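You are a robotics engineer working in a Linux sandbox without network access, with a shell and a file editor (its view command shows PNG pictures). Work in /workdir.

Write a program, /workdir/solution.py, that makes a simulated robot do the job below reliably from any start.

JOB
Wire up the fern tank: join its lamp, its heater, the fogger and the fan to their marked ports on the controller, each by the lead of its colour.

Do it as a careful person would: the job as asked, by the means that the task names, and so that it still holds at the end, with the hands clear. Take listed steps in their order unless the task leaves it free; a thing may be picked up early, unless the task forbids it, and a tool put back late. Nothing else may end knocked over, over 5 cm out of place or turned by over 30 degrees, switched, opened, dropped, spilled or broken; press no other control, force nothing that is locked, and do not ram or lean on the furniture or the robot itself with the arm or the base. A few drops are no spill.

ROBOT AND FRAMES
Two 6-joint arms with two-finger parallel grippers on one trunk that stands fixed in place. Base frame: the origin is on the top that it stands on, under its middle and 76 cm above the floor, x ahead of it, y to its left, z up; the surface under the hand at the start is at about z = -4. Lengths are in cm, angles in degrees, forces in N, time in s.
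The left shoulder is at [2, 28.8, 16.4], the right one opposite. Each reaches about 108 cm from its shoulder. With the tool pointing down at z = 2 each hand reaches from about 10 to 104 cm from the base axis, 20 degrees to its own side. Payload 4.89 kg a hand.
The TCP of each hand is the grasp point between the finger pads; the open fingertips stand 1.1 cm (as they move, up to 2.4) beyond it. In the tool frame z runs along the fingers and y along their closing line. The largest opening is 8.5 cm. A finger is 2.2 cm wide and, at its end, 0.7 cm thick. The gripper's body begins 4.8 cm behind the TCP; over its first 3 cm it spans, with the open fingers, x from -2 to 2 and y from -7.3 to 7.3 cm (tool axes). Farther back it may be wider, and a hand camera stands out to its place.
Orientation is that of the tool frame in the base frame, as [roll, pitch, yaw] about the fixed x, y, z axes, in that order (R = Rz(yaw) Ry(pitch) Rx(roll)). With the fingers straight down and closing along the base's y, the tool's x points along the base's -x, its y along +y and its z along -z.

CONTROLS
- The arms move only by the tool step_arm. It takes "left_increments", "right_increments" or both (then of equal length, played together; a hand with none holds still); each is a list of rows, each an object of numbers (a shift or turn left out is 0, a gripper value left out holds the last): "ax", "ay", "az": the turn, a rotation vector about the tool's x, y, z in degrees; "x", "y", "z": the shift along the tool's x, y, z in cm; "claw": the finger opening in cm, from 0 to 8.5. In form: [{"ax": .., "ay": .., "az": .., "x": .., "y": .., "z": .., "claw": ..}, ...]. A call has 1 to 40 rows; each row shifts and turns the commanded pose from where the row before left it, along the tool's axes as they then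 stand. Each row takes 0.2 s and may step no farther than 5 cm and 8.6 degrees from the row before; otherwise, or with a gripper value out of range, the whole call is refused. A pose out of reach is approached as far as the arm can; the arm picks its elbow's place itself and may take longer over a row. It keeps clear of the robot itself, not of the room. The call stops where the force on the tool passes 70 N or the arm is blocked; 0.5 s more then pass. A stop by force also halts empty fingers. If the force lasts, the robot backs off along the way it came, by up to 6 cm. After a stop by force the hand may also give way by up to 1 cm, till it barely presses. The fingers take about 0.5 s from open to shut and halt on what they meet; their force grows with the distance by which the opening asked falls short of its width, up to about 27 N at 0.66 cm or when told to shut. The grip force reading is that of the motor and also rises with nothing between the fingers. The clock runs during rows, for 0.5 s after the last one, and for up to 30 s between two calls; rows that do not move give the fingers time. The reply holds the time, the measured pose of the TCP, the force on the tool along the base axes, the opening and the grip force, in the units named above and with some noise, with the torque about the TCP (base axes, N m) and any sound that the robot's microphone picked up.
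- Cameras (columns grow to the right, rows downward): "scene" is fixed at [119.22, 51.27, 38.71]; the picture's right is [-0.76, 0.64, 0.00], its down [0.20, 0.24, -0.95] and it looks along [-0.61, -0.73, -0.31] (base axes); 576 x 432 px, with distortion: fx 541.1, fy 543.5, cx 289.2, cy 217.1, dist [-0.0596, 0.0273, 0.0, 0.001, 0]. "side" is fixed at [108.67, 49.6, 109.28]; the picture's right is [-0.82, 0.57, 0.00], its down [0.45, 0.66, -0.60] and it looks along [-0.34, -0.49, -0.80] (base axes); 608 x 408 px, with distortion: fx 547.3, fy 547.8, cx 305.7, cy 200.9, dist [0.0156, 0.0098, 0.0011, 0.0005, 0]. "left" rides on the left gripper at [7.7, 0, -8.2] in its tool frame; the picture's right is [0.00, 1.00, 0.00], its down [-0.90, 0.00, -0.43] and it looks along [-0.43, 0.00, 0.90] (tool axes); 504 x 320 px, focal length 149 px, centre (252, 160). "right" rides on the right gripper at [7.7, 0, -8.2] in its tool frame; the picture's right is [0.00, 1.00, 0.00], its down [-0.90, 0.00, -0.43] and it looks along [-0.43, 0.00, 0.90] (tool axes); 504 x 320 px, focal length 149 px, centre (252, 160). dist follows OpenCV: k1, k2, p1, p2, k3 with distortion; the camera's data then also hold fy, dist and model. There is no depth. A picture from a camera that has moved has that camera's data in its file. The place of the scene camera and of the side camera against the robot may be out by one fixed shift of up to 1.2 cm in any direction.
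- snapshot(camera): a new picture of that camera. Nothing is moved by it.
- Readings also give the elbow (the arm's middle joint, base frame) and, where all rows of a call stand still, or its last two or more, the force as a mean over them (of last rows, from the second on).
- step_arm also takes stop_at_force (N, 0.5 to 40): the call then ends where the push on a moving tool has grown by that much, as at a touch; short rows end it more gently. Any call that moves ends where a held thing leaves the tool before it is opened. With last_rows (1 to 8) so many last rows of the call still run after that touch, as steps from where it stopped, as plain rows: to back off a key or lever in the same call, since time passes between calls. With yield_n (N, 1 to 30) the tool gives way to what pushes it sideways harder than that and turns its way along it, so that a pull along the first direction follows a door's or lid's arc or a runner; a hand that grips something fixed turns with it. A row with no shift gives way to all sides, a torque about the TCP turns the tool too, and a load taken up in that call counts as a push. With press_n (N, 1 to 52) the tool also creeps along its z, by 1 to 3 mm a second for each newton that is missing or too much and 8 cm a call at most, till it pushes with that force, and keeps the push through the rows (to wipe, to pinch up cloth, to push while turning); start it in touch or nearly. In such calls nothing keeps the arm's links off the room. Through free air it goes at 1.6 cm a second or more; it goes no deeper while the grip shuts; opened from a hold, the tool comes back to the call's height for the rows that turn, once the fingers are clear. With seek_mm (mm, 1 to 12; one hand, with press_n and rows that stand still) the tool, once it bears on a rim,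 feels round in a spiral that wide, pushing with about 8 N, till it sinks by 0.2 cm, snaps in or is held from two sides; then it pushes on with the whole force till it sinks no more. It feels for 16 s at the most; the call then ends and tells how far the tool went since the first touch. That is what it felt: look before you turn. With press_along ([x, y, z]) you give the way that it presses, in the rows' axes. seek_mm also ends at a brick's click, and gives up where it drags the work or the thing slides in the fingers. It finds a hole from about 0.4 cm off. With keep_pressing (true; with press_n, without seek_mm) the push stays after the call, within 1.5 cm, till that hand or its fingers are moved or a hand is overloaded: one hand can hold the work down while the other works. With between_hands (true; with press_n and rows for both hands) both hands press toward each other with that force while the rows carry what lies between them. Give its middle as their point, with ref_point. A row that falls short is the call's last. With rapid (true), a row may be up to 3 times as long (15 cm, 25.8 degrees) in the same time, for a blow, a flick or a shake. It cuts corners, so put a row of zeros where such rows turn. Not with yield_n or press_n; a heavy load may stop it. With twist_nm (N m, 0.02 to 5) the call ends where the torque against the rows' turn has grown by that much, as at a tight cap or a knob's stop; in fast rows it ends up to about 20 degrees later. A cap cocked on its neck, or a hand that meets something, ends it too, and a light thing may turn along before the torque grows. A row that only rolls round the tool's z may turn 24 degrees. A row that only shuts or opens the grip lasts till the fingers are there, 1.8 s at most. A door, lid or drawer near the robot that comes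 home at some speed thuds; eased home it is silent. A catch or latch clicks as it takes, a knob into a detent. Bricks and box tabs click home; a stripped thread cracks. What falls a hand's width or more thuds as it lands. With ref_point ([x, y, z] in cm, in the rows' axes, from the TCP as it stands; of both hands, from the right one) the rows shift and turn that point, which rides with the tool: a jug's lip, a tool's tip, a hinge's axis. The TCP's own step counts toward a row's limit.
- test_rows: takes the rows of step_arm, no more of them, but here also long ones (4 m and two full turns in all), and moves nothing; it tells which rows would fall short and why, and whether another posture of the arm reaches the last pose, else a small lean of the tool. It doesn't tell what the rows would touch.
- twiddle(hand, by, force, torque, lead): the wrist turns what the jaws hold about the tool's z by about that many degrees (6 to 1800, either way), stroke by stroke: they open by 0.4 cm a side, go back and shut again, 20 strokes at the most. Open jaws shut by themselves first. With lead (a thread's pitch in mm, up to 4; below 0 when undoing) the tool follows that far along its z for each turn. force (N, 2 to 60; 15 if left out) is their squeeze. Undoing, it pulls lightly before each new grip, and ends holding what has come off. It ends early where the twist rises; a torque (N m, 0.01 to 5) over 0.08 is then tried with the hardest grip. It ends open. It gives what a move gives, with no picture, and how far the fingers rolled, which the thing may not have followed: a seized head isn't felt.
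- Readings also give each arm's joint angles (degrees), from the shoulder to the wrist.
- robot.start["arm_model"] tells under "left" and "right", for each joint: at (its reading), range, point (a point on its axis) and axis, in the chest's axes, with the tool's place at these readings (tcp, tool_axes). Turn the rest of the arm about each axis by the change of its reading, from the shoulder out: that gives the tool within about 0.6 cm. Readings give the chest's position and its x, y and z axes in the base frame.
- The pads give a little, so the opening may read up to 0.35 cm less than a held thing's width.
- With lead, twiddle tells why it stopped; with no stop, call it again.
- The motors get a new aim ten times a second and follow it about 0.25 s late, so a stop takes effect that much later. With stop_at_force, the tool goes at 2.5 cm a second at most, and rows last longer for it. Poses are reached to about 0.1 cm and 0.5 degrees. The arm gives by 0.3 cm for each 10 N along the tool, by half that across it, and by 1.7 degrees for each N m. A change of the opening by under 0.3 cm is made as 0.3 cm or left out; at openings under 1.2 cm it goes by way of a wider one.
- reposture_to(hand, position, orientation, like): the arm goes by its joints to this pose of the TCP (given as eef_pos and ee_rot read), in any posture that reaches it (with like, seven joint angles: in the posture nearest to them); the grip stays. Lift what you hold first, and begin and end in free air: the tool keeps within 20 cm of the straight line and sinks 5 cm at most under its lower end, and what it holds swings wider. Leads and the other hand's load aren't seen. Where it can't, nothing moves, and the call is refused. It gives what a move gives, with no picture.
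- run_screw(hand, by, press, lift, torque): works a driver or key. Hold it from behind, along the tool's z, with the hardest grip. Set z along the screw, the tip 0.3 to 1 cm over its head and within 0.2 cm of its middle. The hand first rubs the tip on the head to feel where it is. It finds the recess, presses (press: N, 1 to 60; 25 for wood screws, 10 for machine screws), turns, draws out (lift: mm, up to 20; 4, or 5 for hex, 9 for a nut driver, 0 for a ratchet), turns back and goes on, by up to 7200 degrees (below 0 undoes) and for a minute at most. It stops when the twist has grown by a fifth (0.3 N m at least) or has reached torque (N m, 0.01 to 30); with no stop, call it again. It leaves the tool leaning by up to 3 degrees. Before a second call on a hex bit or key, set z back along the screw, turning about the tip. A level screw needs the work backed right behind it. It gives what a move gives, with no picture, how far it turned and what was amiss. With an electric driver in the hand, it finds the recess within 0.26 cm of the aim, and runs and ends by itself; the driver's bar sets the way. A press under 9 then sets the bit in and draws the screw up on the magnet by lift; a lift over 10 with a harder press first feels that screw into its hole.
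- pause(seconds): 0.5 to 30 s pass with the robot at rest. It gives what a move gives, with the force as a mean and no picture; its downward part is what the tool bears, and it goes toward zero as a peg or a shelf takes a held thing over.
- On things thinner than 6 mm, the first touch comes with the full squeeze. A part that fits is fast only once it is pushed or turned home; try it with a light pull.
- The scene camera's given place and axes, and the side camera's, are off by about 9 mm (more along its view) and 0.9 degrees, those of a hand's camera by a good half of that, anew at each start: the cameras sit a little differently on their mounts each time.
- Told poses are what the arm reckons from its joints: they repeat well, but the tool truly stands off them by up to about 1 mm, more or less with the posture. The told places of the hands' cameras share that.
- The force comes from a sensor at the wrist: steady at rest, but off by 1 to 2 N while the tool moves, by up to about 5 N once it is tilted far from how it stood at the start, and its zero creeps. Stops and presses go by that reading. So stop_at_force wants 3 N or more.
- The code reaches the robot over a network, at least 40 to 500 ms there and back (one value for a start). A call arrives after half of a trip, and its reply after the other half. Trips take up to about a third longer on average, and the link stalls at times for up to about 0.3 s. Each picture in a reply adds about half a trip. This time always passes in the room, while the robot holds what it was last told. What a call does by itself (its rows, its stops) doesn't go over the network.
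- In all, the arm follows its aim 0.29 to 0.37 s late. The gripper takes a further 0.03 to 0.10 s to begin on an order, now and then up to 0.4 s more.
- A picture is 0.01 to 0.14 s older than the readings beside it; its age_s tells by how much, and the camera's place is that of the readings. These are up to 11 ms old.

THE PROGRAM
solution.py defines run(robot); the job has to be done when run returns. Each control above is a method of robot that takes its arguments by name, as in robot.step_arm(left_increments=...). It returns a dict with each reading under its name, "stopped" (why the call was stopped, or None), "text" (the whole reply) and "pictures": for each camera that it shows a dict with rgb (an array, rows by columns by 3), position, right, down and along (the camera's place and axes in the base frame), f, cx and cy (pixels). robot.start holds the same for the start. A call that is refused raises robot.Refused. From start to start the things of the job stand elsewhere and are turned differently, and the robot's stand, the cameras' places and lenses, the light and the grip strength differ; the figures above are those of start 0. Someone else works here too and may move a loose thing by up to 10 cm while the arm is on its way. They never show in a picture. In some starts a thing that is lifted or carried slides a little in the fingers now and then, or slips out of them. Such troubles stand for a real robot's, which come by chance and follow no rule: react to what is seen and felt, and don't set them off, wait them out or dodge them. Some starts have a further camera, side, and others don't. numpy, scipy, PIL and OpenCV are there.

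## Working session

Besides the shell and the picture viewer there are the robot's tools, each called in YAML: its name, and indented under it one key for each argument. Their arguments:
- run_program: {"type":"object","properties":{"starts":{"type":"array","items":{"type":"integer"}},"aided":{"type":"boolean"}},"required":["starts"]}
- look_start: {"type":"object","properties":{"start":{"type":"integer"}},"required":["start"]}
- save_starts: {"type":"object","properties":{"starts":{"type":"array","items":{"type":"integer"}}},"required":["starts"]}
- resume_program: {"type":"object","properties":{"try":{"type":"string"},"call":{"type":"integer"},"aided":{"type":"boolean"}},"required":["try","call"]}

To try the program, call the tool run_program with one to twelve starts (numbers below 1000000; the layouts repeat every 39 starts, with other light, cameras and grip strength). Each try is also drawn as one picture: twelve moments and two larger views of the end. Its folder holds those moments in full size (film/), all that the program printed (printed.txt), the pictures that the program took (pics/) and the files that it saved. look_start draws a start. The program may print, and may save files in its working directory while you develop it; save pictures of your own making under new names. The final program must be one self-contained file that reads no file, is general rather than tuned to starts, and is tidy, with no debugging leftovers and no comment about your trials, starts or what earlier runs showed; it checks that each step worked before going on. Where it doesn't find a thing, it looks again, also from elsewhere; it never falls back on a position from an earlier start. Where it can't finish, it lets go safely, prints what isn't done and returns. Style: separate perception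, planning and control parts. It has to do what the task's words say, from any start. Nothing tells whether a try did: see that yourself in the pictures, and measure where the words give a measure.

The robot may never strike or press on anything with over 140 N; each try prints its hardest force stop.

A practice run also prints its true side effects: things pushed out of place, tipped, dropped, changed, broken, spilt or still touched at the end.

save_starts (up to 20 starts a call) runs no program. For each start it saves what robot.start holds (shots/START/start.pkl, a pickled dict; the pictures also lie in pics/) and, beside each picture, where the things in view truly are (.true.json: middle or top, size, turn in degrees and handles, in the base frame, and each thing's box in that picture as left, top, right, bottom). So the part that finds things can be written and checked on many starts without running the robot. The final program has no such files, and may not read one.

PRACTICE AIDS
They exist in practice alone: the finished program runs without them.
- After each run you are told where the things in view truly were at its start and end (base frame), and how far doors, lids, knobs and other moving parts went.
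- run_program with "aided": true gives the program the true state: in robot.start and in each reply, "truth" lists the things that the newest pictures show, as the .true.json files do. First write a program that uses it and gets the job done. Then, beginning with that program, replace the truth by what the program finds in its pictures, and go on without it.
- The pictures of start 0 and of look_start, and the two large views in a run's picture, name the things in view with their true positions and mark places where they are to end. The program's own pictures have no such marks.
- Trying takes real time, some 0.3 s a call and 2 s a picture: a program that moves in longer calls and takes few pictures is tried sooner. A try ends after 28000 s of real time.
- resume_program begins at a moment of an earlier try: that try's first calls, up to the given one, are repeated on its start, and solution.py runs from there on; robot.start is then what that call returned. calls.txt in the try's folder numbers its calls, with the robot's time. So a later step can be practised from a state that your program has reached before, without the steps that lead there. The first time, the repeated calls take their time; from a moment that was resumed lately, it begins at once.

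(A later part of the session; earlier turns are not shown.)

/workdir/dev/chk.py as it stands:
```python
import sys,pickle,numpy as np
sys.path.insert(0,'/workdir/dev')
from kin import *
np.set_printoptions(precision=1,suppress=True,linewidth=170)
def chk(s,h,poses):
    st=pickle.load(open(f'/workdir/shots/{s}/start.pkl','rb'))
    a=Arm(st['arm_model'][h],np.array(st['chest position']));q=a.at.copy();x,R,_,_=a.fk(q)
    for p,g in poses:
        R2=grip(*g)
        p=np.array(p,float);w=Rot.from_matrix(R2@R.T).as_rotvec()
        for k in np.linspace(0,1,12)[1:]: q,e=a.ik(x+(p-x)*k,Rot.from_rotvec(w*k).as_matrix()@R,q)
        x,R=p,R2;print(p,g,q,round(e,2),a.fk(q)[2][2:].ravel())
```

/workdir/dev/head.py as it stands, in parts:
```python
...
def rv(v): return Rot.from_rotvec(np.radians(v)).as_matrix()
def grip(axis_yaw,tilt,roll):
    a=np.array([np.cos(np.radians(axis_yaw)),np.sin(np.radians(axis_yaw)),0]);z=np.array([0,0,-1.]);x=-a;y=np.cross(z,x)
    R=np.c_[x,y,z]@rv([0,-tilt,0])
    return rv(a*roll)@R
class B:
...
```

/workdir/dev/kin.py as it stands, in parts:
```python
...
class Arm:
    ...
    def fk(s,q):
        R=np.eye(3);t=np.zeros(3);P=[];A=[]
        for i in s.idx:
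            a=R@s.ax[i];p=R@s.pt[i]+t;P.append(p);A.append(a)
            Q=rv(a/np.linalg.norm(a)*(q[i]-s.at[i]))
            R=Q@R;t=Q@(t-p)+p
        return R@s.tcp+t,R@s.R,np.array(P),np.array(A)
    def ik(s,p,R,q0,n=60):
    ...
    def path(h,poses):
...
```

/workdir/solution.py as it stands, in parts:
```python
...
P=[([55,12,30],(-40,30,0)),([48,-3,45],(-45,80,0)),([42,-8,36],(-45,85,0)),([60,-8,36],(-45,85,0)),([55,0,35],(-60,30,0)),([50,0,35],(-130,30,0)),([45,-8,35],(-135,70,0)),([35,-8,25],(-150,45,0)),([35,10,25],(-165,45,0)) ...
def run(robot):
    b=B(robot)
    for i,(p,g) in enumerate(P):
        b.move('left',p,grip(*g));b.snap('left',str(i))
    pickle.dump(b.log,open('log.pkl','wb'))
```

View /workdir/dev/m1.png

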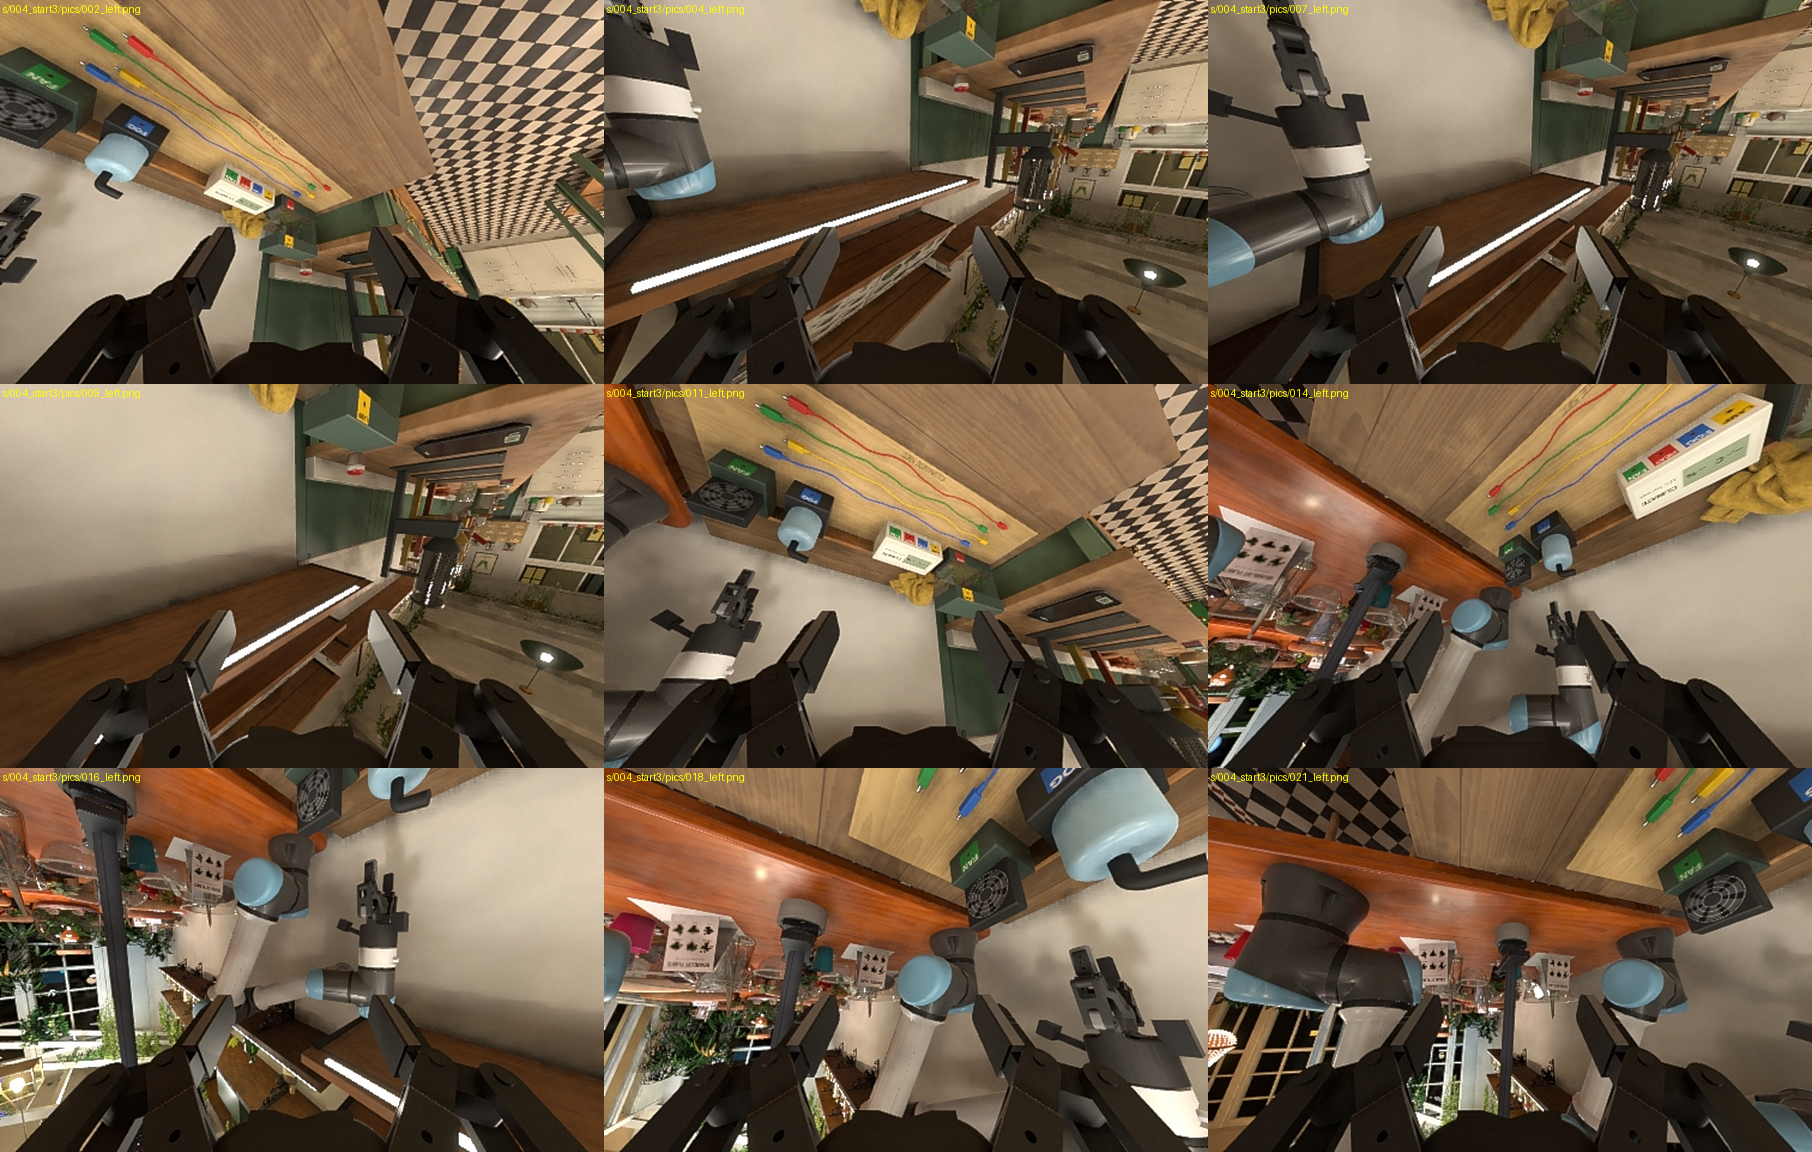

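```bash
cd /workdir; cat > dev/zoom.py <<'E'
import sys
import numpy as np
from PIL import Image, ImageDraw
def zoom(f,box,k,gamma=1.0,tick=20):
    a=Image.open(f).convert('RGB').crop(box)
    a=a.resize((a.width*k,a.height*k),Image.BICUBIC)
    if gamma!=1: a=Image.fromarray((255*(np.array(a)/255.)**gamma).astype('u1'))
    d=ImageDraw.Draw(a)
    for x in range(-(-box[0]//tick)*tick,box[2],tick):
        X=(x-box[0]+.5)*k;d.line([(X,0),(X,8)],fill='cyan');d.text((X+2,8),str(x),fill='cyan')
        for y in range(-(-box[1]//tick)*tick,box[3],tick):
            Y=(y-box[1]+.5)*k;d.ellipse([X-1,Y-1,X+1,Y+1],fill='cyan')
    for y in range(-(-box[1]//tick)*tick,box[3],tick):
        Y=(y-box[1]+.5)*k;d.line([(0,Y),(8,Y)],fill='cyan');d.text((10,Y),str(y),fill='cyan')
    d.text((a.width-130,a.height-12),f[-20:],fill='yellow')
    return a
def sheet(ims,out,cols=2):
    w=max(i.width for i in ims);h=max(i.height for i in ims)
    M=Image.new('RGB',(w*cols,h*((len(ims)+cols-1)//cols)))
    for k,i in enumerate(ims): M.paste(i,((k%cols)*w,(k//cols)*h))
    M.save(out)
E
python3 - <<'E'
import sys;sys.path.insert(0,'/workdir/dev')
from zoom import *
d='/workdir/runs/004_start3/pics/'
sheet([zoom(d+'004_left.png',(0,100,200,300),4,.6),zoom(d+'007_left.png',(0,100,200,300),4,.6),zoom(d+'016_left.png',(150,120,350,320),4,.6),zoom(d+'016_left.png',(40,0,240,200),4,.7),zoom(d+'018_left.png',(120,80,320,280),4,.7),zoom(d+'021_left.png',(200,100,400,300),4,.7)],'/workdir/dev/z.png',3)
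E
```

```text
(no output)
```

View /workdir/dev/z.png

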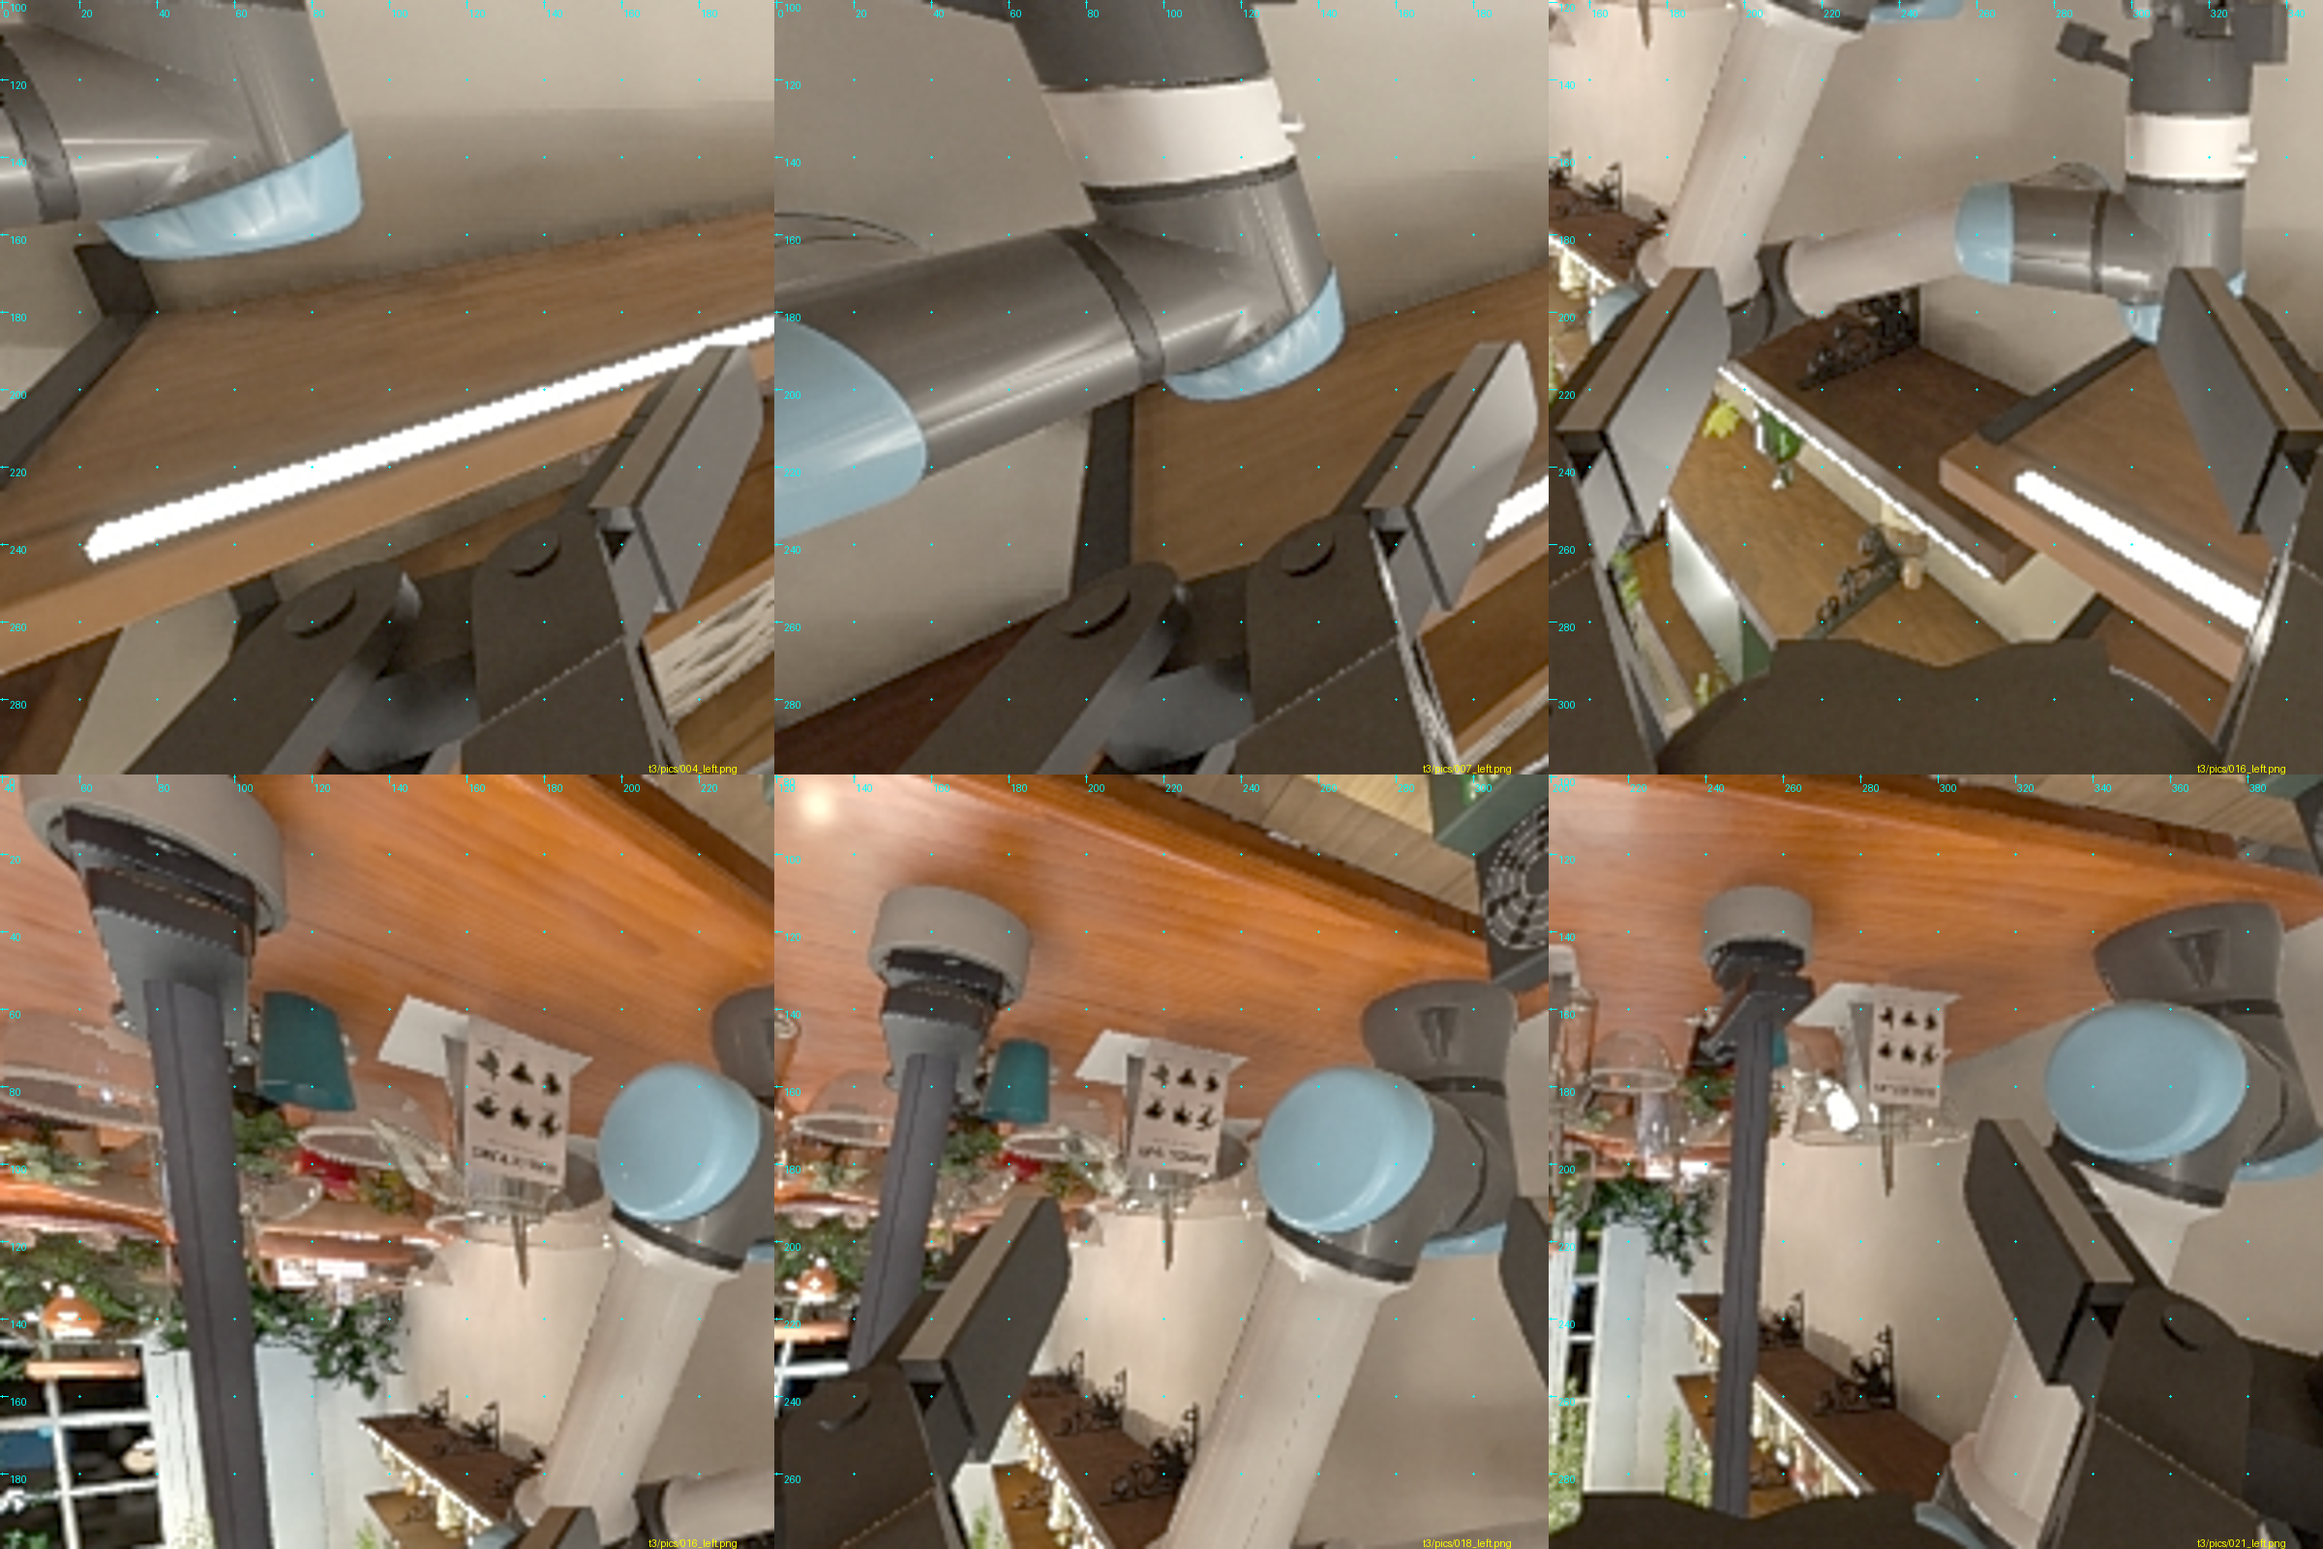

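```bash
cd /workdir; cat > dev/tri2.py <<'E'
import json,numpy as np,cv2
def ray(f,u,v):
    c=json.load(open(f+'.json'))
    K=np.array([[c['f'],0,c['cx']],[0,c.get('fy',c['f']),c['cy']],[0,0,1]])
    n=cv2.undistortPoints(np.array([[[u,v]]],float),K,np.array(c.get('dist',[0]*5),float))[0,0]
    d=np.array(c['right'])*n[0]+np.array(c['down'])*n[1]+np.array(c['along'])
    return np.array(c['position']),d/np.linalg.norm(d)
def tri(obs):
    A=np.zeros((3,3));b=np.zeros(3);rs=[ray(*o) for o in obs]
    for p,d in rs:
        M=np.eye(3)-np.outer(d,d);A+=M;b+=M@p
    x=np.linalg.solve(A,b)
    return x.round(2),[float(round(np.linalg.norm(np.cross(x-p,d)),2)) for p,d in rs]
def plane(f,u,v,ax,val):
    p,d=ray(f,u,v);return (p+d*(val-p[ax])/d[ax]).round(2)
E
python3 - <<'E'
import sys;sys.path.insert(0,'/workdir/dev')
from tri2 import *
d='/workdir/runs/004_start3/pics/%03d_left'
s=tri([(d%4,22.5,241),(d%16,272,243.5)]);print('strip',s)
z=s[0][2]+0.4
print('corner',plane(d%16,251,237,2,z),'bracket front',plane(d%16,262,232,2,z-0.5),'wall',plane(d%4,38,180.5,2,z-.3))
print('front edge', plane(d%4,0,258,2,z),plane(d%4,160,202,2,z))
print('card',tri([(d%16,160,104),(d%18,213,181),(d%21,283.5,184)]),tri([(d%16,185,106),(d%18,234,183),(d%21,301.5,184)]),tri([(d%16,186,71),(d%18,238,152),(d%21,302,157)]))
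print('pole',tri([(d%16,87,53),(d%18,161,152),(d%21,253,164)]),plane(d%21,246,288,1,0),plane(d%16,100,200,1,0))
for z in (60,65,70,75): print('dark shelf',z,plane(d%16,276,261,2,z),plane(d%16,195,213,2,z),plane(d%16,246,209,2,z))
E
```

```text
strip (array([ 31.99, -28.07,  53.94]), [0.07, 0.07])
corner [ 26.26 -26.67  54.34] bracket front [ 27.33 -29.8   53.84] wall [ 28.1  -59.85  54.04]
front edge [ 30.67 -26.51  54.34] [ 47.12 -26.97  54.34]
card (array([-15.12, -18.18,  13.63]), [0.88, 0.44, 0.53]) (array([-15.03, -27.5 ,  13.16]), [0.36, 0.39, 0.48]) (array([-11.14, -26.98,   0.47]), [0.39, 0.5, 0.19])
pole (array([ 0.73,  0.34, 10.02]), [0.22, 0.1, 0.16]) [-8.88 -0.   47.16] [24.27  0.   37.92]
dark shelf 60 [ 31.73 -30.3   60.  ] [ -9.7  -27.67  60.  ] [  3.03 -46.44  60.  ]
dark shelf 65 [ 28.21 -35.35  65.  ] [-20.28 -32.28  65.  ] [ -5.39 -54.24  65.  ]
dark shelf 70 [ 24.68 -40.41  70.  ] [-30.87 -36.88  70.  ] [-13.81 -62.05  70.  ]
dark shelf 75 [ 21.16 -45.47  75.  ] [-41.45 -41.49  75.  ] [-22.22 -69.86  75.  ]
```

```bash
cd /workdir; cat > dev/clear.py <<'E'
import sys,pickle,os,json,glob,numpy as np
sys.path.insert(0,'/workdir/dev')
from kin import *
np.set_printoptions(precision=1,suppress=True,linewidth=170)
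def caps(a,q):
    x,R,P,A=a.fk(q);n=A[1]*np.sign(A[1]@(P[1]-P[0]))
    C={'shoulder':(P[0]+3.8*n,P[0]+15.8*n,6),'upper':(P[1],P[2]+13.1*n,5),'elbow':(P[2]+2*n,P[2]+14*n,5.8),'fore':(P[2],P[3],4),
       'w1':(P[3]-2*n,P[4]+2*n,4.2),'w2':(P[4],P[5],4.2),'w3':(P[5]-2*R[:,2],x-8*R[:,2],4.3),'cam':(x-10*R[:,2],x+R@[7.7,0,-8.2],1.8),
       'body':(x+R@[0,-5.3,-6.3],x+R@[0,5.3,-6.3],2),'f1':(x+R@[0,4.7,0.3],x+R@[0,4.7,-5],1.0),'f2':(x+R@[0,-4.7,0.3],x+R@[0,-4.7,-5],1.0)}
    return {k:(np.linspace(p,r,15),rad) for k,(p,r,rad) in C.items()}
def boxd(P,lo,hi): return np.linalg.norm(np.maximum(np.maximum(np.array(lo)-P,P-np.array(hi)),0),axis=1).min()
def room(s):
    T={}
    for f in glob.glob(f'/workdir/shots/{s}/pics/*.true.json'):
        for t in json.load(open(f))['things']: T[t['name']]=t
    fg=np.array(T['fogger']['centre']);fn=np.array(T['airing fan']['centre'])
    dx=-5 if fn[0]<34 else 0;dy=-5 if fn[1]<-29.5 else 0
    return {'shelf':([31.3+dx,-60,54],[120,-26.5+dy,56.5]),'wall':([-100,-100,0],[200,-57.5+dy,200]),'dark':([-60,-60,66],[33+dx,-35+dy,70]),
      'card':([-13+dx,-28.6+dy,0],[-11+dx,-18+dy,13.6]),'pole':([-4,-3,0],[4,3,100]),'fogger':(fg+[-1,-1,-9],fg+[4.5,1,9]),'bottle':(fg+[-4,-4,-9],fg+[4,4,4.5]),'fan':(fn-[4.5,2,7],fn+[4.5,2,7])}
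def down(q1,q2,q4,q7=None): return np.array([q1,q2,0,q4,q2+q4,90,q1 if q7 is None else q7],float)
def check(s,route):
    st=pickle.load(open(f'/workdir/shots/{s}/start.pkl','rb'))
    a=Arm(st['arm_model']['right'],np.array(st['chest position']));B=room(s)
    W=[a.at]+route(a.at);best={}
    for i,(u,v) in enumerate(zip(W,W[1:])):
        for k in np.linspace(0,1,12):
            for nm,(P,r) in caps(a,u+(v-u)*k).items():
                for b,(lo,hi) in B.items():
                    d=boxd(P,lo,hi)-r
                    if d<best.get(b,(99,))[0]: best[b]=(round(float(d),1),nm,round(float(i+k),1))
    return best,a,W
if __name__=='__main__':
    route=lambda q:[down(q[0],-22,128),down(20,-15,128),down(50,5,112),down(50,30,85),down(50,53,50),down(22,55,48)]
    for s in (0,2,1,11,3,15,27,12,13,26,47):
        b,a,W=check(s,route);print(s,{k:v for k,v in b.items() if v[0]<6})
    for q in W: print(q,a.fk(q)[0])
E
python3 dev/clear.py
```

```text
0 {'shelf': (1.9, 'fore', 0.0), 'dark': (1.3, 'elbow', 2.7), 'card': (0.5, 'shoulder', 3.0), 'fogger': (2.9, 'f2', 0.1), 'bottle': (5.0, 'f2', 0.0)}
2 {'shelf': (3.1, 'fore', 0.0), 'dark': (1.3, 'elbow', 2.7), 'card': (0.5, 'shoulder', 3.0), 'fogger': (1.4, 'f1', 0.0), 'bottle': (4.8, 'f1', 0.0)}
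1 {'shelf': (5.2, 'w1', 1.0), 'dark': (1.3, 'elbow', 2.6), 'card': (0.5, 'shoulder', 3.0)}
11 {'shelf': (5.5, 'w1', 1.0), 'dark': (1.3, 'elbow', 2.7), 'card': (0.5, 'shoulder', 3.0), 'fan': (5.8, 'f2', 2.0)}
3 {'shelf': (2.7, 'fore', 3.7), 'wall': (2.3, 'w1', 1.0), 'dark': (1.3, 'elbow', 2.6), 'card': (4.8, 'shoulder', 5.0), 'fogger': (3.8, 'f1', 1.4)}
15 {'shelf': (2.7, 'fore', 4.0), 'dark': (1.3, 'elbow', 2.7), 'card': (4.8, 'shoulder', 5.0), 'fogger': (5.3, 'f1', 1.2), 'fan': (5.8, 'f2', 2.0)}
27 {'shelf': (2.7, 'fore', 4.0), 'wall': (4.0, 'w1', 0.0), 'dark': (1.3, 'elbow', 2.6), 'card': (4.8, 'shoulder', 5.0), 'fogger': (4.1, 'f1', 1.4), 'fan': (5.8, 'f2', 2.0)}
12 {'shelf': (3.8, 'fore', 0.0), 'dark': (1.3, 'elbow', 2.7), 'card': (4.3, 'shoulder', 5.0), 'fogger': (4.2, 'f2', 1.5)}
13 {'shelf': (3.7, 'fore', 0.0), 'dark': (1.3, 'elbow', 2.6), 'card': (4.3, 'shoulder', 5.0), 'fogger': (5.5, 'f2', 1.4)}
26 {'shelf': (3.5, 'w1', 0.5), 'dark': (1.3, 'elbow', 2.7), 'card': (4.3, 'shoulder', 5.0)}
47 {'shelf': (5.1, 'w1', 0.7), 'dark': (1.3, 'elbow', 2.7), 'card': (0.5, 'shoulder', 3.0), 'fan': (5.8, 'f2', 2.0)}
[ -3.7 -26.1   0.  129.1 103.1  90.   -3.8] [ 36.3 -30.6  21.5]
[ -3.7 -22.    0.  128.  106.   90.   -3.7] [ 38.6 -30.7  20.8]
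[ 20. -15.   0. 128. 113.  90.  20.] [ 34.4 -17.4  17.9]
[ 50.   5.   0. 112. 117.  90.  50.] [27.   3.9 16.7]
[ 50.  30.   0.  85. 115.  90.  50.] [38.7 17.8 12.4]
[ 50.  53.   0.  50. 103.  90.  50.] [48.5 29.5  8.9]
[ 22.  55.   0.  48. 103.  90.  22.] [78.   1.5  7.7]
```

```bash
cd /workdir; python3 - <<'E'
k=open('dev/kin.py').read();k=k[:k.index("if __name__")]
head=k+'''
import time
np.set_printoptions(precision=2,suppress=True,linewidth=170)
def down(q1,q2,q4,q7=None): return np.array([q1,q2,0,q4,q2+q4,90,q1 if q7 is None else q7],float)
class B:
    def __init__(s,robot):
        s.r=robot;s.last=robot.start;s.log=[]
        if 'right_eef_pos' not in s.last: s.last=robot.pause(seconds=0.5)
        s.arm={h:Arm(robot.start['arm_model'][h],np.array([0,0,16.41])) for h in('left','right')} if 'arm_model' in robot.start else None
    def pose(s,h):
        return np.array(s.last[h+'_eef_pos']),Rot.from_euler('xyz',s.last[h+'_ee_rot'],degrees=True).as_matrix()
    def follow(s,h,poses,claw=None,step=4.0,turn=8,check=True,still=0,**kw):
        p0,R0=s.pose(h);rows=[]
        for p,R in poses:
            p=np.array(p,float)
            w=Rot.from_matrix(R0.T@R).as_rotvec(degrees=True)
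            n=int(max(1,np.ceil(np.linalg.norm(p-p0)/step),np.ceil(np.linalg.norm(w)/turn)))
            Rk=R0
            for k in range(n):
                d=Rk.T@(p-p0)/n
                row=dict(x=d[0],y=d[1],z=d[2],ax=w[0]/n,ay=w[1]/n,az=w[2]/n)
                if claw is not None: row['claw']=claw
                rows.append({a:float(b) for a,b in row.items()});Rk=Rk@rv(w/n)
            p0,R0=p,R
        rows+=[{'x':0.0}]*still
        for i in range(0,len(rows),40):
            s.last=s.r.step_arm(**{h+'_increments':rows[i:i+40]},**kw)
            if s.last['stopped']: break
        p1,R1=s.pose(h)
        print(h,p,'err',p1-p,Rot.from_matrix(R1.T@R).as_rotvec(degrees=True),s.last['stopped'],'t',s.last['t'],'F',s.last[h+'_contact_force'],'w',s.last[h+'_width'],'q',s.last[h+'_joint angles'][:4])
        if (check and s.last['stopped']) or 'leant' in s.last['text']: print(s.last['text']);s.save();raise SystemError('stopped')
    def move(s,h,p,R,**kw): s.follow(h,[(p,R)],**kw)
    def joints(s,h,W):
        q=np.array(s.last[h+'_joint angles']);P=[]
        for v in W:
            n=int(np.ceil(np.abs(v-q).max()/3.5))+1
            P+=[s.arm[h].fk(q+(v-q)*k)[:2] for k in np.linspace(0,1,n)[1:]];q=v
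        s.follow(h,P)
    def claw(s,h,w):
        s.last=s.r.step_arm(**{h+'_increments':[{'claw':w}]});print('claw',w,s.last[h+'_width'],s.last[h+'_finger_force'],s.last[h+'_contact_force'],s.last['stopped'])
    def snap(s,c,tag):
        r=s.r.snapshot(camera=c)
        s.log.append((tag,c,r,{k:v for k,v in s.last.items() if k!='pictures'}))
        return r
    def save(s): pickle.dump(s.log,open('log.pkl','wb'))
    def enter(b):
        b.move('left',[48,55,28],grip(0,0,0))
        q=b.last['right_joint angles']
        b.joints('right',[down(q[0],-22,128),down(20,-15,128),down(50,5,112),down(50,30,85),down(50,53,50),down(22,55,48)])
'''
open('dev/head.py','w').write(head)
open('solution.py','w').write(head+'''
def run(robot):
    b=B(robot)
    b.enter()
    b.move('right',[88,-8,10],grip(0,30,0));b.snap('right','far_over')
    b.move('right',[90,-12,5],grip(0,30,0));b.snap('right','far_close')
    b.move('right',[91.8,-10.5,1],grip(0,30,0),claw=3);b.snap('right','far_close2')
    b.move('right',[88,-10,10],grip(0,30,0))
    b.move('right',[88,-10,10],grip(-90,30,25));b.snap('right','tank')
    b.move('right',[90,-15,3],grip(-90,30,25));b.snap('right','heat')
    b.move('right',[76,-12,8],grip(-90,30,0));b.snap('right','ctl')
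    b.move('right',[76,-17,2],grip(-90,30,0),claw=1.3);b.snap('right','ctl2')
    b.move('right',[76,-8,6],grip(-90,0,0),claw=3)
    b.move('left',[62,16,14],grip(-60,50,0));b.snap('left','look_at_right')
    b.snap('scene','sc');b.snap('side','sd')
    b.save()
''')
E
```

```text
(no output)
```

run_program:
  starts: [0]
  aided: true

```text
start 0: the program crashed; ended at 6 s after 2 calls; force stops 0; side effects: none; picture: runs/005_start0/film.png
truly, at the start (base frame, cm): blue lead middle [65.7, -17.1, -2.7]; blue barrel plug middle [91.8, -17.3, -2.3], turned 80.0 degrees; blue barrel plug middle [39.6, -17.0, -2.3], turned -79.0 degrees; yellow lead middle [69.8, -13.7, -2.7]; yellow barrel plug middle [95.8, -13.9, -2.3], turned 83.0 degrees; yellow barrel plug middle [43.7, -13.6, -2.3], turned -79.0 degrees; green lead middle [65.7, -10.3, -2.7]; green barrel plug middle [91.8, -10.5, -2.3], turned 87.0 degrees; green barrel plug middle [39.7, -10.2, -2.3], turned -81.0 degrees; red lead middle [69.8, -7.0, -2.7]; red barrel plug middle [95.9, -7.1, -2.3], turned 86.0 degrees; red barrel plug middle [43.7, -6.8, -2.3], turned -76.0 degrees; fogger middle [47.7, -26.2, 6.0], turned 180.0 degrees; airing fan middle [35.2, -26.1, 3.9], turned 180.0 degrees; climate set board middle [67.7, -18.3, -1.2], turned 180.0 degrees; controller middle [75.7, -26.4, 0.5], turned 180.0 degrees
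truly, at the end (base frame, cm): blue lead middle [65.7, -17.1, -2.7]; blue barrel plug middle [91.8, -17.3, -2.3], turned 80.0 degrees; blue barrel plug middle [39.6, -17.0, -2.3], turned -79.0 degrees; yellow lead middle [69.8, -13.7, -2.7]; yellow barrel plug middle [95.8, -13.9, -2.3], turned 83.0 degrees; yellow barrel plug middle [43.7, -13.6, -2.3], turned -79.0 degrees; green lead middle [65.7, -10.3, -2.7]; green barrel plug middle [91.8, -10.5, -2.3], turned 87.0 degrees; green barrel plug middle [39.7, -10.2, -2.3], turned -81.0 degrees; red lead middle [69.8, -7.0, -2.7]; red barrel plug middle [95.9, -7.1, -2.3], turned 86.0 degrees; red barrel plug middle [43.7, -6.8, -2.3], turned -76.0 degrees; fogger middle [47.7, -26.2, 6.0], turned 180.0 degrees; airing fan middle [35.2, -26.1, 3.9], turned 180.0 degrees; climate set board middle [67.7, -18.3, -1.2], turned 180.0 degrees; controller middle [75.7, -26.4, 0.5], turned 180.0 degrees
left [48. 55. 28.] err [-0.03  0.01  0.05] [-0.2  0.1 -0. ] None t 3.0 F [0.0, -0.5, -0.4] w 8.52 q [-35.1, -9.3, 0.0, 108.2]
right [77.94  1.53  7.76] err [-32.71 -19.68  10.86] [ 0.   -0.09  0.1 ] stopped in row 5 (right hand): the arm was blocked (forearm on something outside); the commanded pose is now the measured one t 5.5 F [0.6, 0.5, 0.2] w 8.52 q [14.4, -2.4, 0.0, 116.6]
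t: 5.5
left_eef_pos: [47.98, 55.0, 28.06]
left_ee_rot: [-180.0, 0.0, -180.0]
left_contact_force: [0.0, 0.1, -0.3]
left_torque: [0.0, 0.01, 0.03]
left_width: 8.52
left_finger_force: 0.1
left_joint angles: [-35.0, -9.3, 0.0, 108.2, 98.9, 90.0, -35.0]
left_elbow: [0.8, 37.5, 58.29]
right_eef_pos: [45.23, -18.15, 18.62]
right_ee_rot: [-180.0, -0.1, -179.9]
right_contact_force: [0.6, 0.5, 0.2]
right_torque: [-0.06, 0.07, 0.0]
right_width: 8.52
right_finger_force: 0.1
right_joint angles: [14.4, -2.4, 0.0, 116.6, 114.0, 90.0, 14.3]
right_elbow: [4.1, -41.8, 58.89]
right joints allow a turn about the tool's z of: [160.0, -190.0]
the right forearm leant on something, up to 59 N
chest position: [-0.0, 0.0, 16.41]
chest axes: [[1.0, -0.0001, 0.0], [0.0001, 1.0, 0.0], [0.0, 0.0, 1.0]]
hardest press of base, trunk or arm so far: 36 N
stops so far: 1
stopped in row 5 (right hand): the arm was blocked (forearm on something outside); the commanded pose is now the measured one
Traceback (most recent call last):
  File "solution.py", line 84, in run
    b.enter()
    ~~~~~~~^^
  File "solution.py", line 80, in enter
    b.joints('right',[down(q[0],-22,128),down(20,-15,128),down(50,5,112),down(50,30,85),down(50,53,50),down(22,55,48)])
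    ~~~~~~~~^^^^^^^^^^^^^^^^^^^^^^^^^^^^^^^^^^^^^^^^^^^^^^^^^^^^^^^^^^^^^^^^^^^^^^^^^^^^^^^^^^^^^^^^^^^^^^^^^^^^^^^^^^^
  File "solution.py", line 69, in joints
    s.follow(h,P)
    ~~~~~~~~^^^^^
  File "solution.py", line 62, in follow
    if (check and s.last['stopped']) or 'leant' in s.last['text']: print(s.last['text']);s.save();raise SystemError('stopped')
                                                                                                  ^^^^^^^^^^^^^^^^^^^^^^^^^^^^
SystemError: stopped
```

```bash
cd /workdir; cat > dev/poses.py <<'E'
def up(yaw,tilt): return grip(yaw,tilt,0)@rv([0,0,180])
P=[([50,0,35],grip(-130,30,0)),([48,-3,42],grip(-135,70,0)),([48,-3,42],grip(-135,70,0)@rv([0,0,90])),([45,-5,45],up(-135,100)),([30,-10,42],up(-130,115)),([20,-12,45],up(-125,115)),([22,-10,58],up(-130,100)),([30,-8,58],up(-140,100)),([35,-8,40],up(-150,120))]
E
python3 - <<'E'
import sys;sys.path.insert(0,'/workdir/dev')
from chk import *
exec(open('/workdir/dev/poses.py').read())
st=pickle.load(open(f'/workdir/shots/0/start.pkl','rb'))
a=Arm(st['arm_model']['left'],np.array(st['chest position']));q=a.at.copy();x,R,_,_=a.fk(q)
for p,R2 in P:
    p=np.array(p,float);w=Rot.from_matrix(R2@R.T).as_rotvec()
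    for k in np.linspace(0,1,12)[1:]: q,e=a.ik(x+(p-x)*k,Rot.from_rotvec(w*k).as_matrix()@R,q)
    x,R=p,R2;print(p,q,round(e,2),a.fk(q)[2][2:].ravel())
E
```

```text
[50.  0. 35.] [  19.7   14.7    0.    74.7   78.1   62.  -113.2] 0.0 [15.9 37.7 57.5 52.8 24.5 57.9 48.5 12.6 57.9 54.6  5.4 47.3]
[48. -3. 42.] [  14.6   26.     0.    58.4   30.1   35.9 -149.8] 0.0 [23.9 36.6 54.6 61.6 26.8 58.4 58.4 14.5 58.4 57.4  6.4 46.9]
[48. -3. 42.] [  14.5   26.     0.    58.5   30.2   35.9 -239.8] 0.01 [23.8 36.6 54.6 61.6 26.8 58.4 58.4 14.5 58.4 57.4  6.4 46.9]
[45. -5. 45.] [  16.2   38.2    0.    51.3  -20.6   30.4 -377.5] 0.0 [31.  34.  49.8 68.7 23.1 50.2 65.2 10.9 50.2 54.9  4.9 42.5]
[ 30. -10.  42.] [  27.8   33.4    0.    80.6  -41.5   27.7 -422.8] 0.0 [26.4 30.5 51.9 58.1 13.8 35.9 52.2  2.6 35.9 38.3 -0.1 36. ]
[ 20. -12.  45.] [  36.2   26.6    0.    94.2  -61.7   25.  -452.8] 0.0 [21.  30.2 54.4 48.1 10.3 34.3 40.6  0.1 34.3 27.4 -1.5 39. ]
[ 22. -10.  58.] [  30.2   16.7    0.    68.1  -51.3   14.  -405.2] 0.0 [16.2 35.3 57.1 49.9 15.6 60.7 43.5  4.6 60.7 31.   0.7 55.5]
[30. -8. 58.] [  25.2   25.9    0.    51.8  -35.1   26.6 -380.6] 0.0 [22.5 33.5 54.7 57.2 17.2 63.  51.8  5.7 63.  40.7  1.  55.5]
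[35. -8. 40.] [  27.4   44.8    0.    62.7  -29.4   43.2 -398. ] 0.0 [32.3 27.6 46.6 65.5 10.4 34.7 59.6 -0.9 34.7 45.6 -1.9 32.9]
```

```bash
cd /workdir; cat > dev/poses.py <<'E'
def up(yaw,tilt): return grip(yaw,tilt,0)@rv([0,0,180])
P=[([50,0,35],grip(-130,30,0)),([48,-3,42],grip(-135,70,0)),([48,-3,42],grip(-135,70,0)@rv([0,0,-90])),([45,-5,45],up(-135,100)),([30,-10,42],up(-135,112)),([22,-12,45],up(-135,112)),([22,-10,58],up(-138,100)),([30,-8,58],up(-145,100)),([35,-8,40],up(-150,120))]
E
python3 - <<'E'
import sys;sys.path.insert(0,'/workdir/dev')
from chk import *
exec(open('/workdir/dev/poses.py').read())
st=pickle.load(open(f'/workdir/shots/0/start.pkl','rb'))
a=Arm(st['arm_model']['left'],np.array(st['chest position']));q=a.at.copy();x,R,_,_=a.fk(q)
for p,R2 in P:
    p=np.array(p,float);w=Rot.from_matrix(R2@R.T).as_rotvec()
    for k in np.linspace(0,1,12)[1:]: q,e=a.ik(x+(p-x)*k,Rot.from_rotvec(w*k).as_matrix()@R,q)
    x,R=p,R2;print(p,q,round(e,2),a.fk(q)[2][2:].ravel())
E
cat dev/head.py dev/poses.py > solution.py; cat >> solution.py <<'E'
def run(robot):
    b=B(robot)
    for i,(p,g) in enumerate(P):
        b.move('left',p,g)
        if i>2:b.snap('left',str(i))
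    b.save()
E
```

```text
[50.  0. 35.] [  19.7   14.7    0.    74.7   78.1   62.  -113.2] 0.0 [15.9 37.7 57.5 52.8 24.5 57.9 48.5 12.6 57.9 54.6  5.4 47.3]
[48. -3. 42.] [  14.6   26.     0.    58.4   30.1   35.9 -149.8] 0.0 [23.9 36.6 54.6 61.6 26.8 58.4 58.4 14.5 58.4 57.4  6.4 46.9]
[48. -3. 42.] [ 14.5  26.    0.   58.4  30.1  35.9 -59.8] 0.01 [23.9 36.6 54.6 61.6 26.8 58.4 58.5 14.5 58.4 57.4  6.4 46.9]
[45. -5. 45.] [ 16.2  38.2   0.   51.3 -20.6  30.4 -17.5] 0.0 [31.  34.  49.8 68.7 23.1 50.2 65.2 10.9 50.2 54.9  4.9 42.5]
[ 30. -10.  42.] [ 27.8  33.1   0.   76.5 -34.1  27.7 -50.4] 0.0 [26.2 30.6 52.  58.9 13.3 38.8 53.   2.1 38.8 39.3 -0.7 36.7]
[ 22. -12.  45.] [ 34.5  28.4   0.   82.1 -45.1  24.3 -63.6] 0.0 [22.3 30.  53.8 52.6  9.2 40.  45.4 -1.3 40.  31.3 -2.7 39.7]
[ 22. -10.  58.] [ 31.2  19.1   0.   62.4 -39.8  19.5 -29.9] 0.0 [17.5 34.2 56.6 50.7 14.1 62.3 44.2  3.3 62.3 32.4 -0.6 55.5]
[30. -8. 58.] [ 26.2  28.8   0.   47.1 -34.1  30.4 -17.5] 0.0 [24.1 32.3 53.7 58.2 15.6 63.2 52.6  4.2 63.2 41.5  0.  55.5]
[35. -8. 40.] [ 27.4  44.8   0.   62.7 -29.4  43.2 -38. ] 0.0 [32.3 27.6 46.6 65.5 10.4 34.7 59.6 -0.9 34.7 45.6 -1.9 32.9]
```

run_program:
  starts: [11]

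```text
start 11: the program ran to its end; ended at 26 s after 15 calls; force stops 0; side effects: none; picture: runs/006_start11/film.png
truly, at the start (base frame, cm): blue lead middle [66.4, -17.0, -2.7]; blue barrel plug middle [92.5, -18.3, -2.3], turned 77.0 degrees; blue barrel plug middle [40.4, -15.7, -2.3], turned -81.0 degrees; yellow lead middle [70.6, -13.8, -2.7]; yellow barrel plug middle [96.6, -15.1, -2.3], turned 81.0 degrees; yellow barrel plug middle [44.5, -12.5, -2.3], turned -81.0 degrees; green lead middle [66.7, -10.2, -2.7]; green barrel plug middle [92.8, -11.5, -2.3], turned 85.0 degrees; green barrel plug middle [40.7, -9.0, -2.3], turned -84.0 degrees; red lead middle [70.9, -7.0, -2.7]; red barrel plug middle [96.9, -8.3, -2.3], turned 83.0 degrees; red barrel plug middle [44.9, -5.8, -2.3], turned -78.0 degrees; airing fan middle [35.5, -24.7, 3.9], turned 177.0 degrees; fogger middle [48.0, -25.3, 6.0], turned 177.0 degrees; climate set board middle [68.3, -18.3, -1.2], turned 177.0 degrees; controller middle [75.9, -26.7, 0.5], turned 177.0 degrees
truly, at the end (base frame, cm): blue lead middle [66.4, -17.0, -2.7]; blue barrel plug middle [92.5, -18.3, -2.3], turned 77.0 degrees; blue barrel plug middle [40.4, -15.7, -2.3], turned -81.0 degrees; yellow lead middle [70.6, -13.8, -2.7]; yellow barrel plug middle [96.6, -15.1, -2.3], turned 81.0 degrees; yellow barrel plug middle [44.5, -12.5, -2.3], turned -81.0 degrees; green lead middle [66.7, -10.2, -2.7]; green barrel plug middle [92.8, -11.5, -2.3], turned 85.0 degrees; green barrel plug middle [40.7, -9.0, -2.3], turned -84.0 degrees; red lead middle [70.9, -7.0, -2.7]; red barrel plug middle [96.9, -8.3, -2.3], turned 83.0 degrees; red barrel plug middle [44.9, -5.8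, -2.3], turned -78.0 degrees; airing fan middle [35.5, -24.7, 3.9], turned 177.0 degrees; fogger middle [48.0, -25.3, 6.0], turned 177.0 degrees; plant guide card middle [-12.1, -23.3, 6.8], turned 82.0 degrees
left [50.  0. 35.] err [-0.04 -0.07  0.03] [ 0.   -0.2  -0.17] None t 4.2 F [-1.0, 1.3, 1.1] w 8.51 q [19.8, 14.7, 0.0, 74.7]
left [48. -3. 42.] err [0.1  0.01 0.05] [0.28 0.   0.1 ] None t 6.4 F [-1.9, 3.2, 1.5] w 8.51 q [14.5, 26.0, 0.0, 58.4]
left [48. -3. 42.] err [-0.01  0.06 -0.09] [-0.2  -0.32 -0.01] None t 9.8 F [-1.3, 3.0, 1.8] w 8.51 q [14.5, 26.3, 0.0, 58.2]
left [45. -5. 45.] err [-0.03  0.    0.02] [0.1  0.1  0.03] None t 13.2 F [-1.2, 4.1, 1.7] w 8.51 q [16.2, 38.2, 0.0, 51.2]
left [ 30. -10.  42.] err [-0.04 -0.01  0.02] [-0.16 -0.1  -0.19] None t 15.8 F [-1.1, 4.4, 1.5] w 8.51 q [27.8, 33.1, 0.0, 76.6]
left [ 22. -12.  45.] err [ 0.03 -0.05  0.02] [-0.07  0.   -0.15] None t 17.9 F [-0.7, 4.2, 1.1] w 8.51 q [34.5, 28.5, 0.0, 82.0]
left [ 22. -10.  58.] err [ 0.03 -0.03 -0.01] [ 0.2  -0.    0.03] None t 20.2 F [-1.3, 4.3, 1.2] w 8.51 q [31.2, 19.3, 0.0, 62.1]
left [30. -8. 58.] err [ 0.09  0.04 -0.01] [ 0.    0.1  -0.05] None t 22.5 F [-1.3, 4.0, 1.7] w 8.51 q [26.1, 28.8, 0.0, 47.0]
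left [35. -8. 40.] err [-0.15  0.04 -0.05] [-0.39 -0.3  -0.05] None t 25.1 F [-0.6, 4.9, 2.0] w 8.51 q [27.4, 44.6, 0.0, 63.4]
```

```bash
cd /workdir; ls runs/006_start11/pics/*left.png; python3 - <<'E'
import sys,glob;sys.path.insert(0,'/workdir/dev')
from zoom import *
F=sorted(glob.glob('/workdir/runs/006_start11/pics/*left.png'))[1:]
sheet([zoom(f,(100,0,400,220),3,.6) for f in (F[1],F[2],F[3],F[5])],'/workdir/dev/z.png',2)
E
```

```text
runs/006_start11/pics/000_left.png
runs/006_start11/pics/007_left.png
runs/006_start11/pics/009_left.png
runs/006_start11/pics/011_left.png
runs/006_start11/pics/014_left.png
runs/006_start11/pics/016_left.png
runs/006_start11/pics/019_left.png
```

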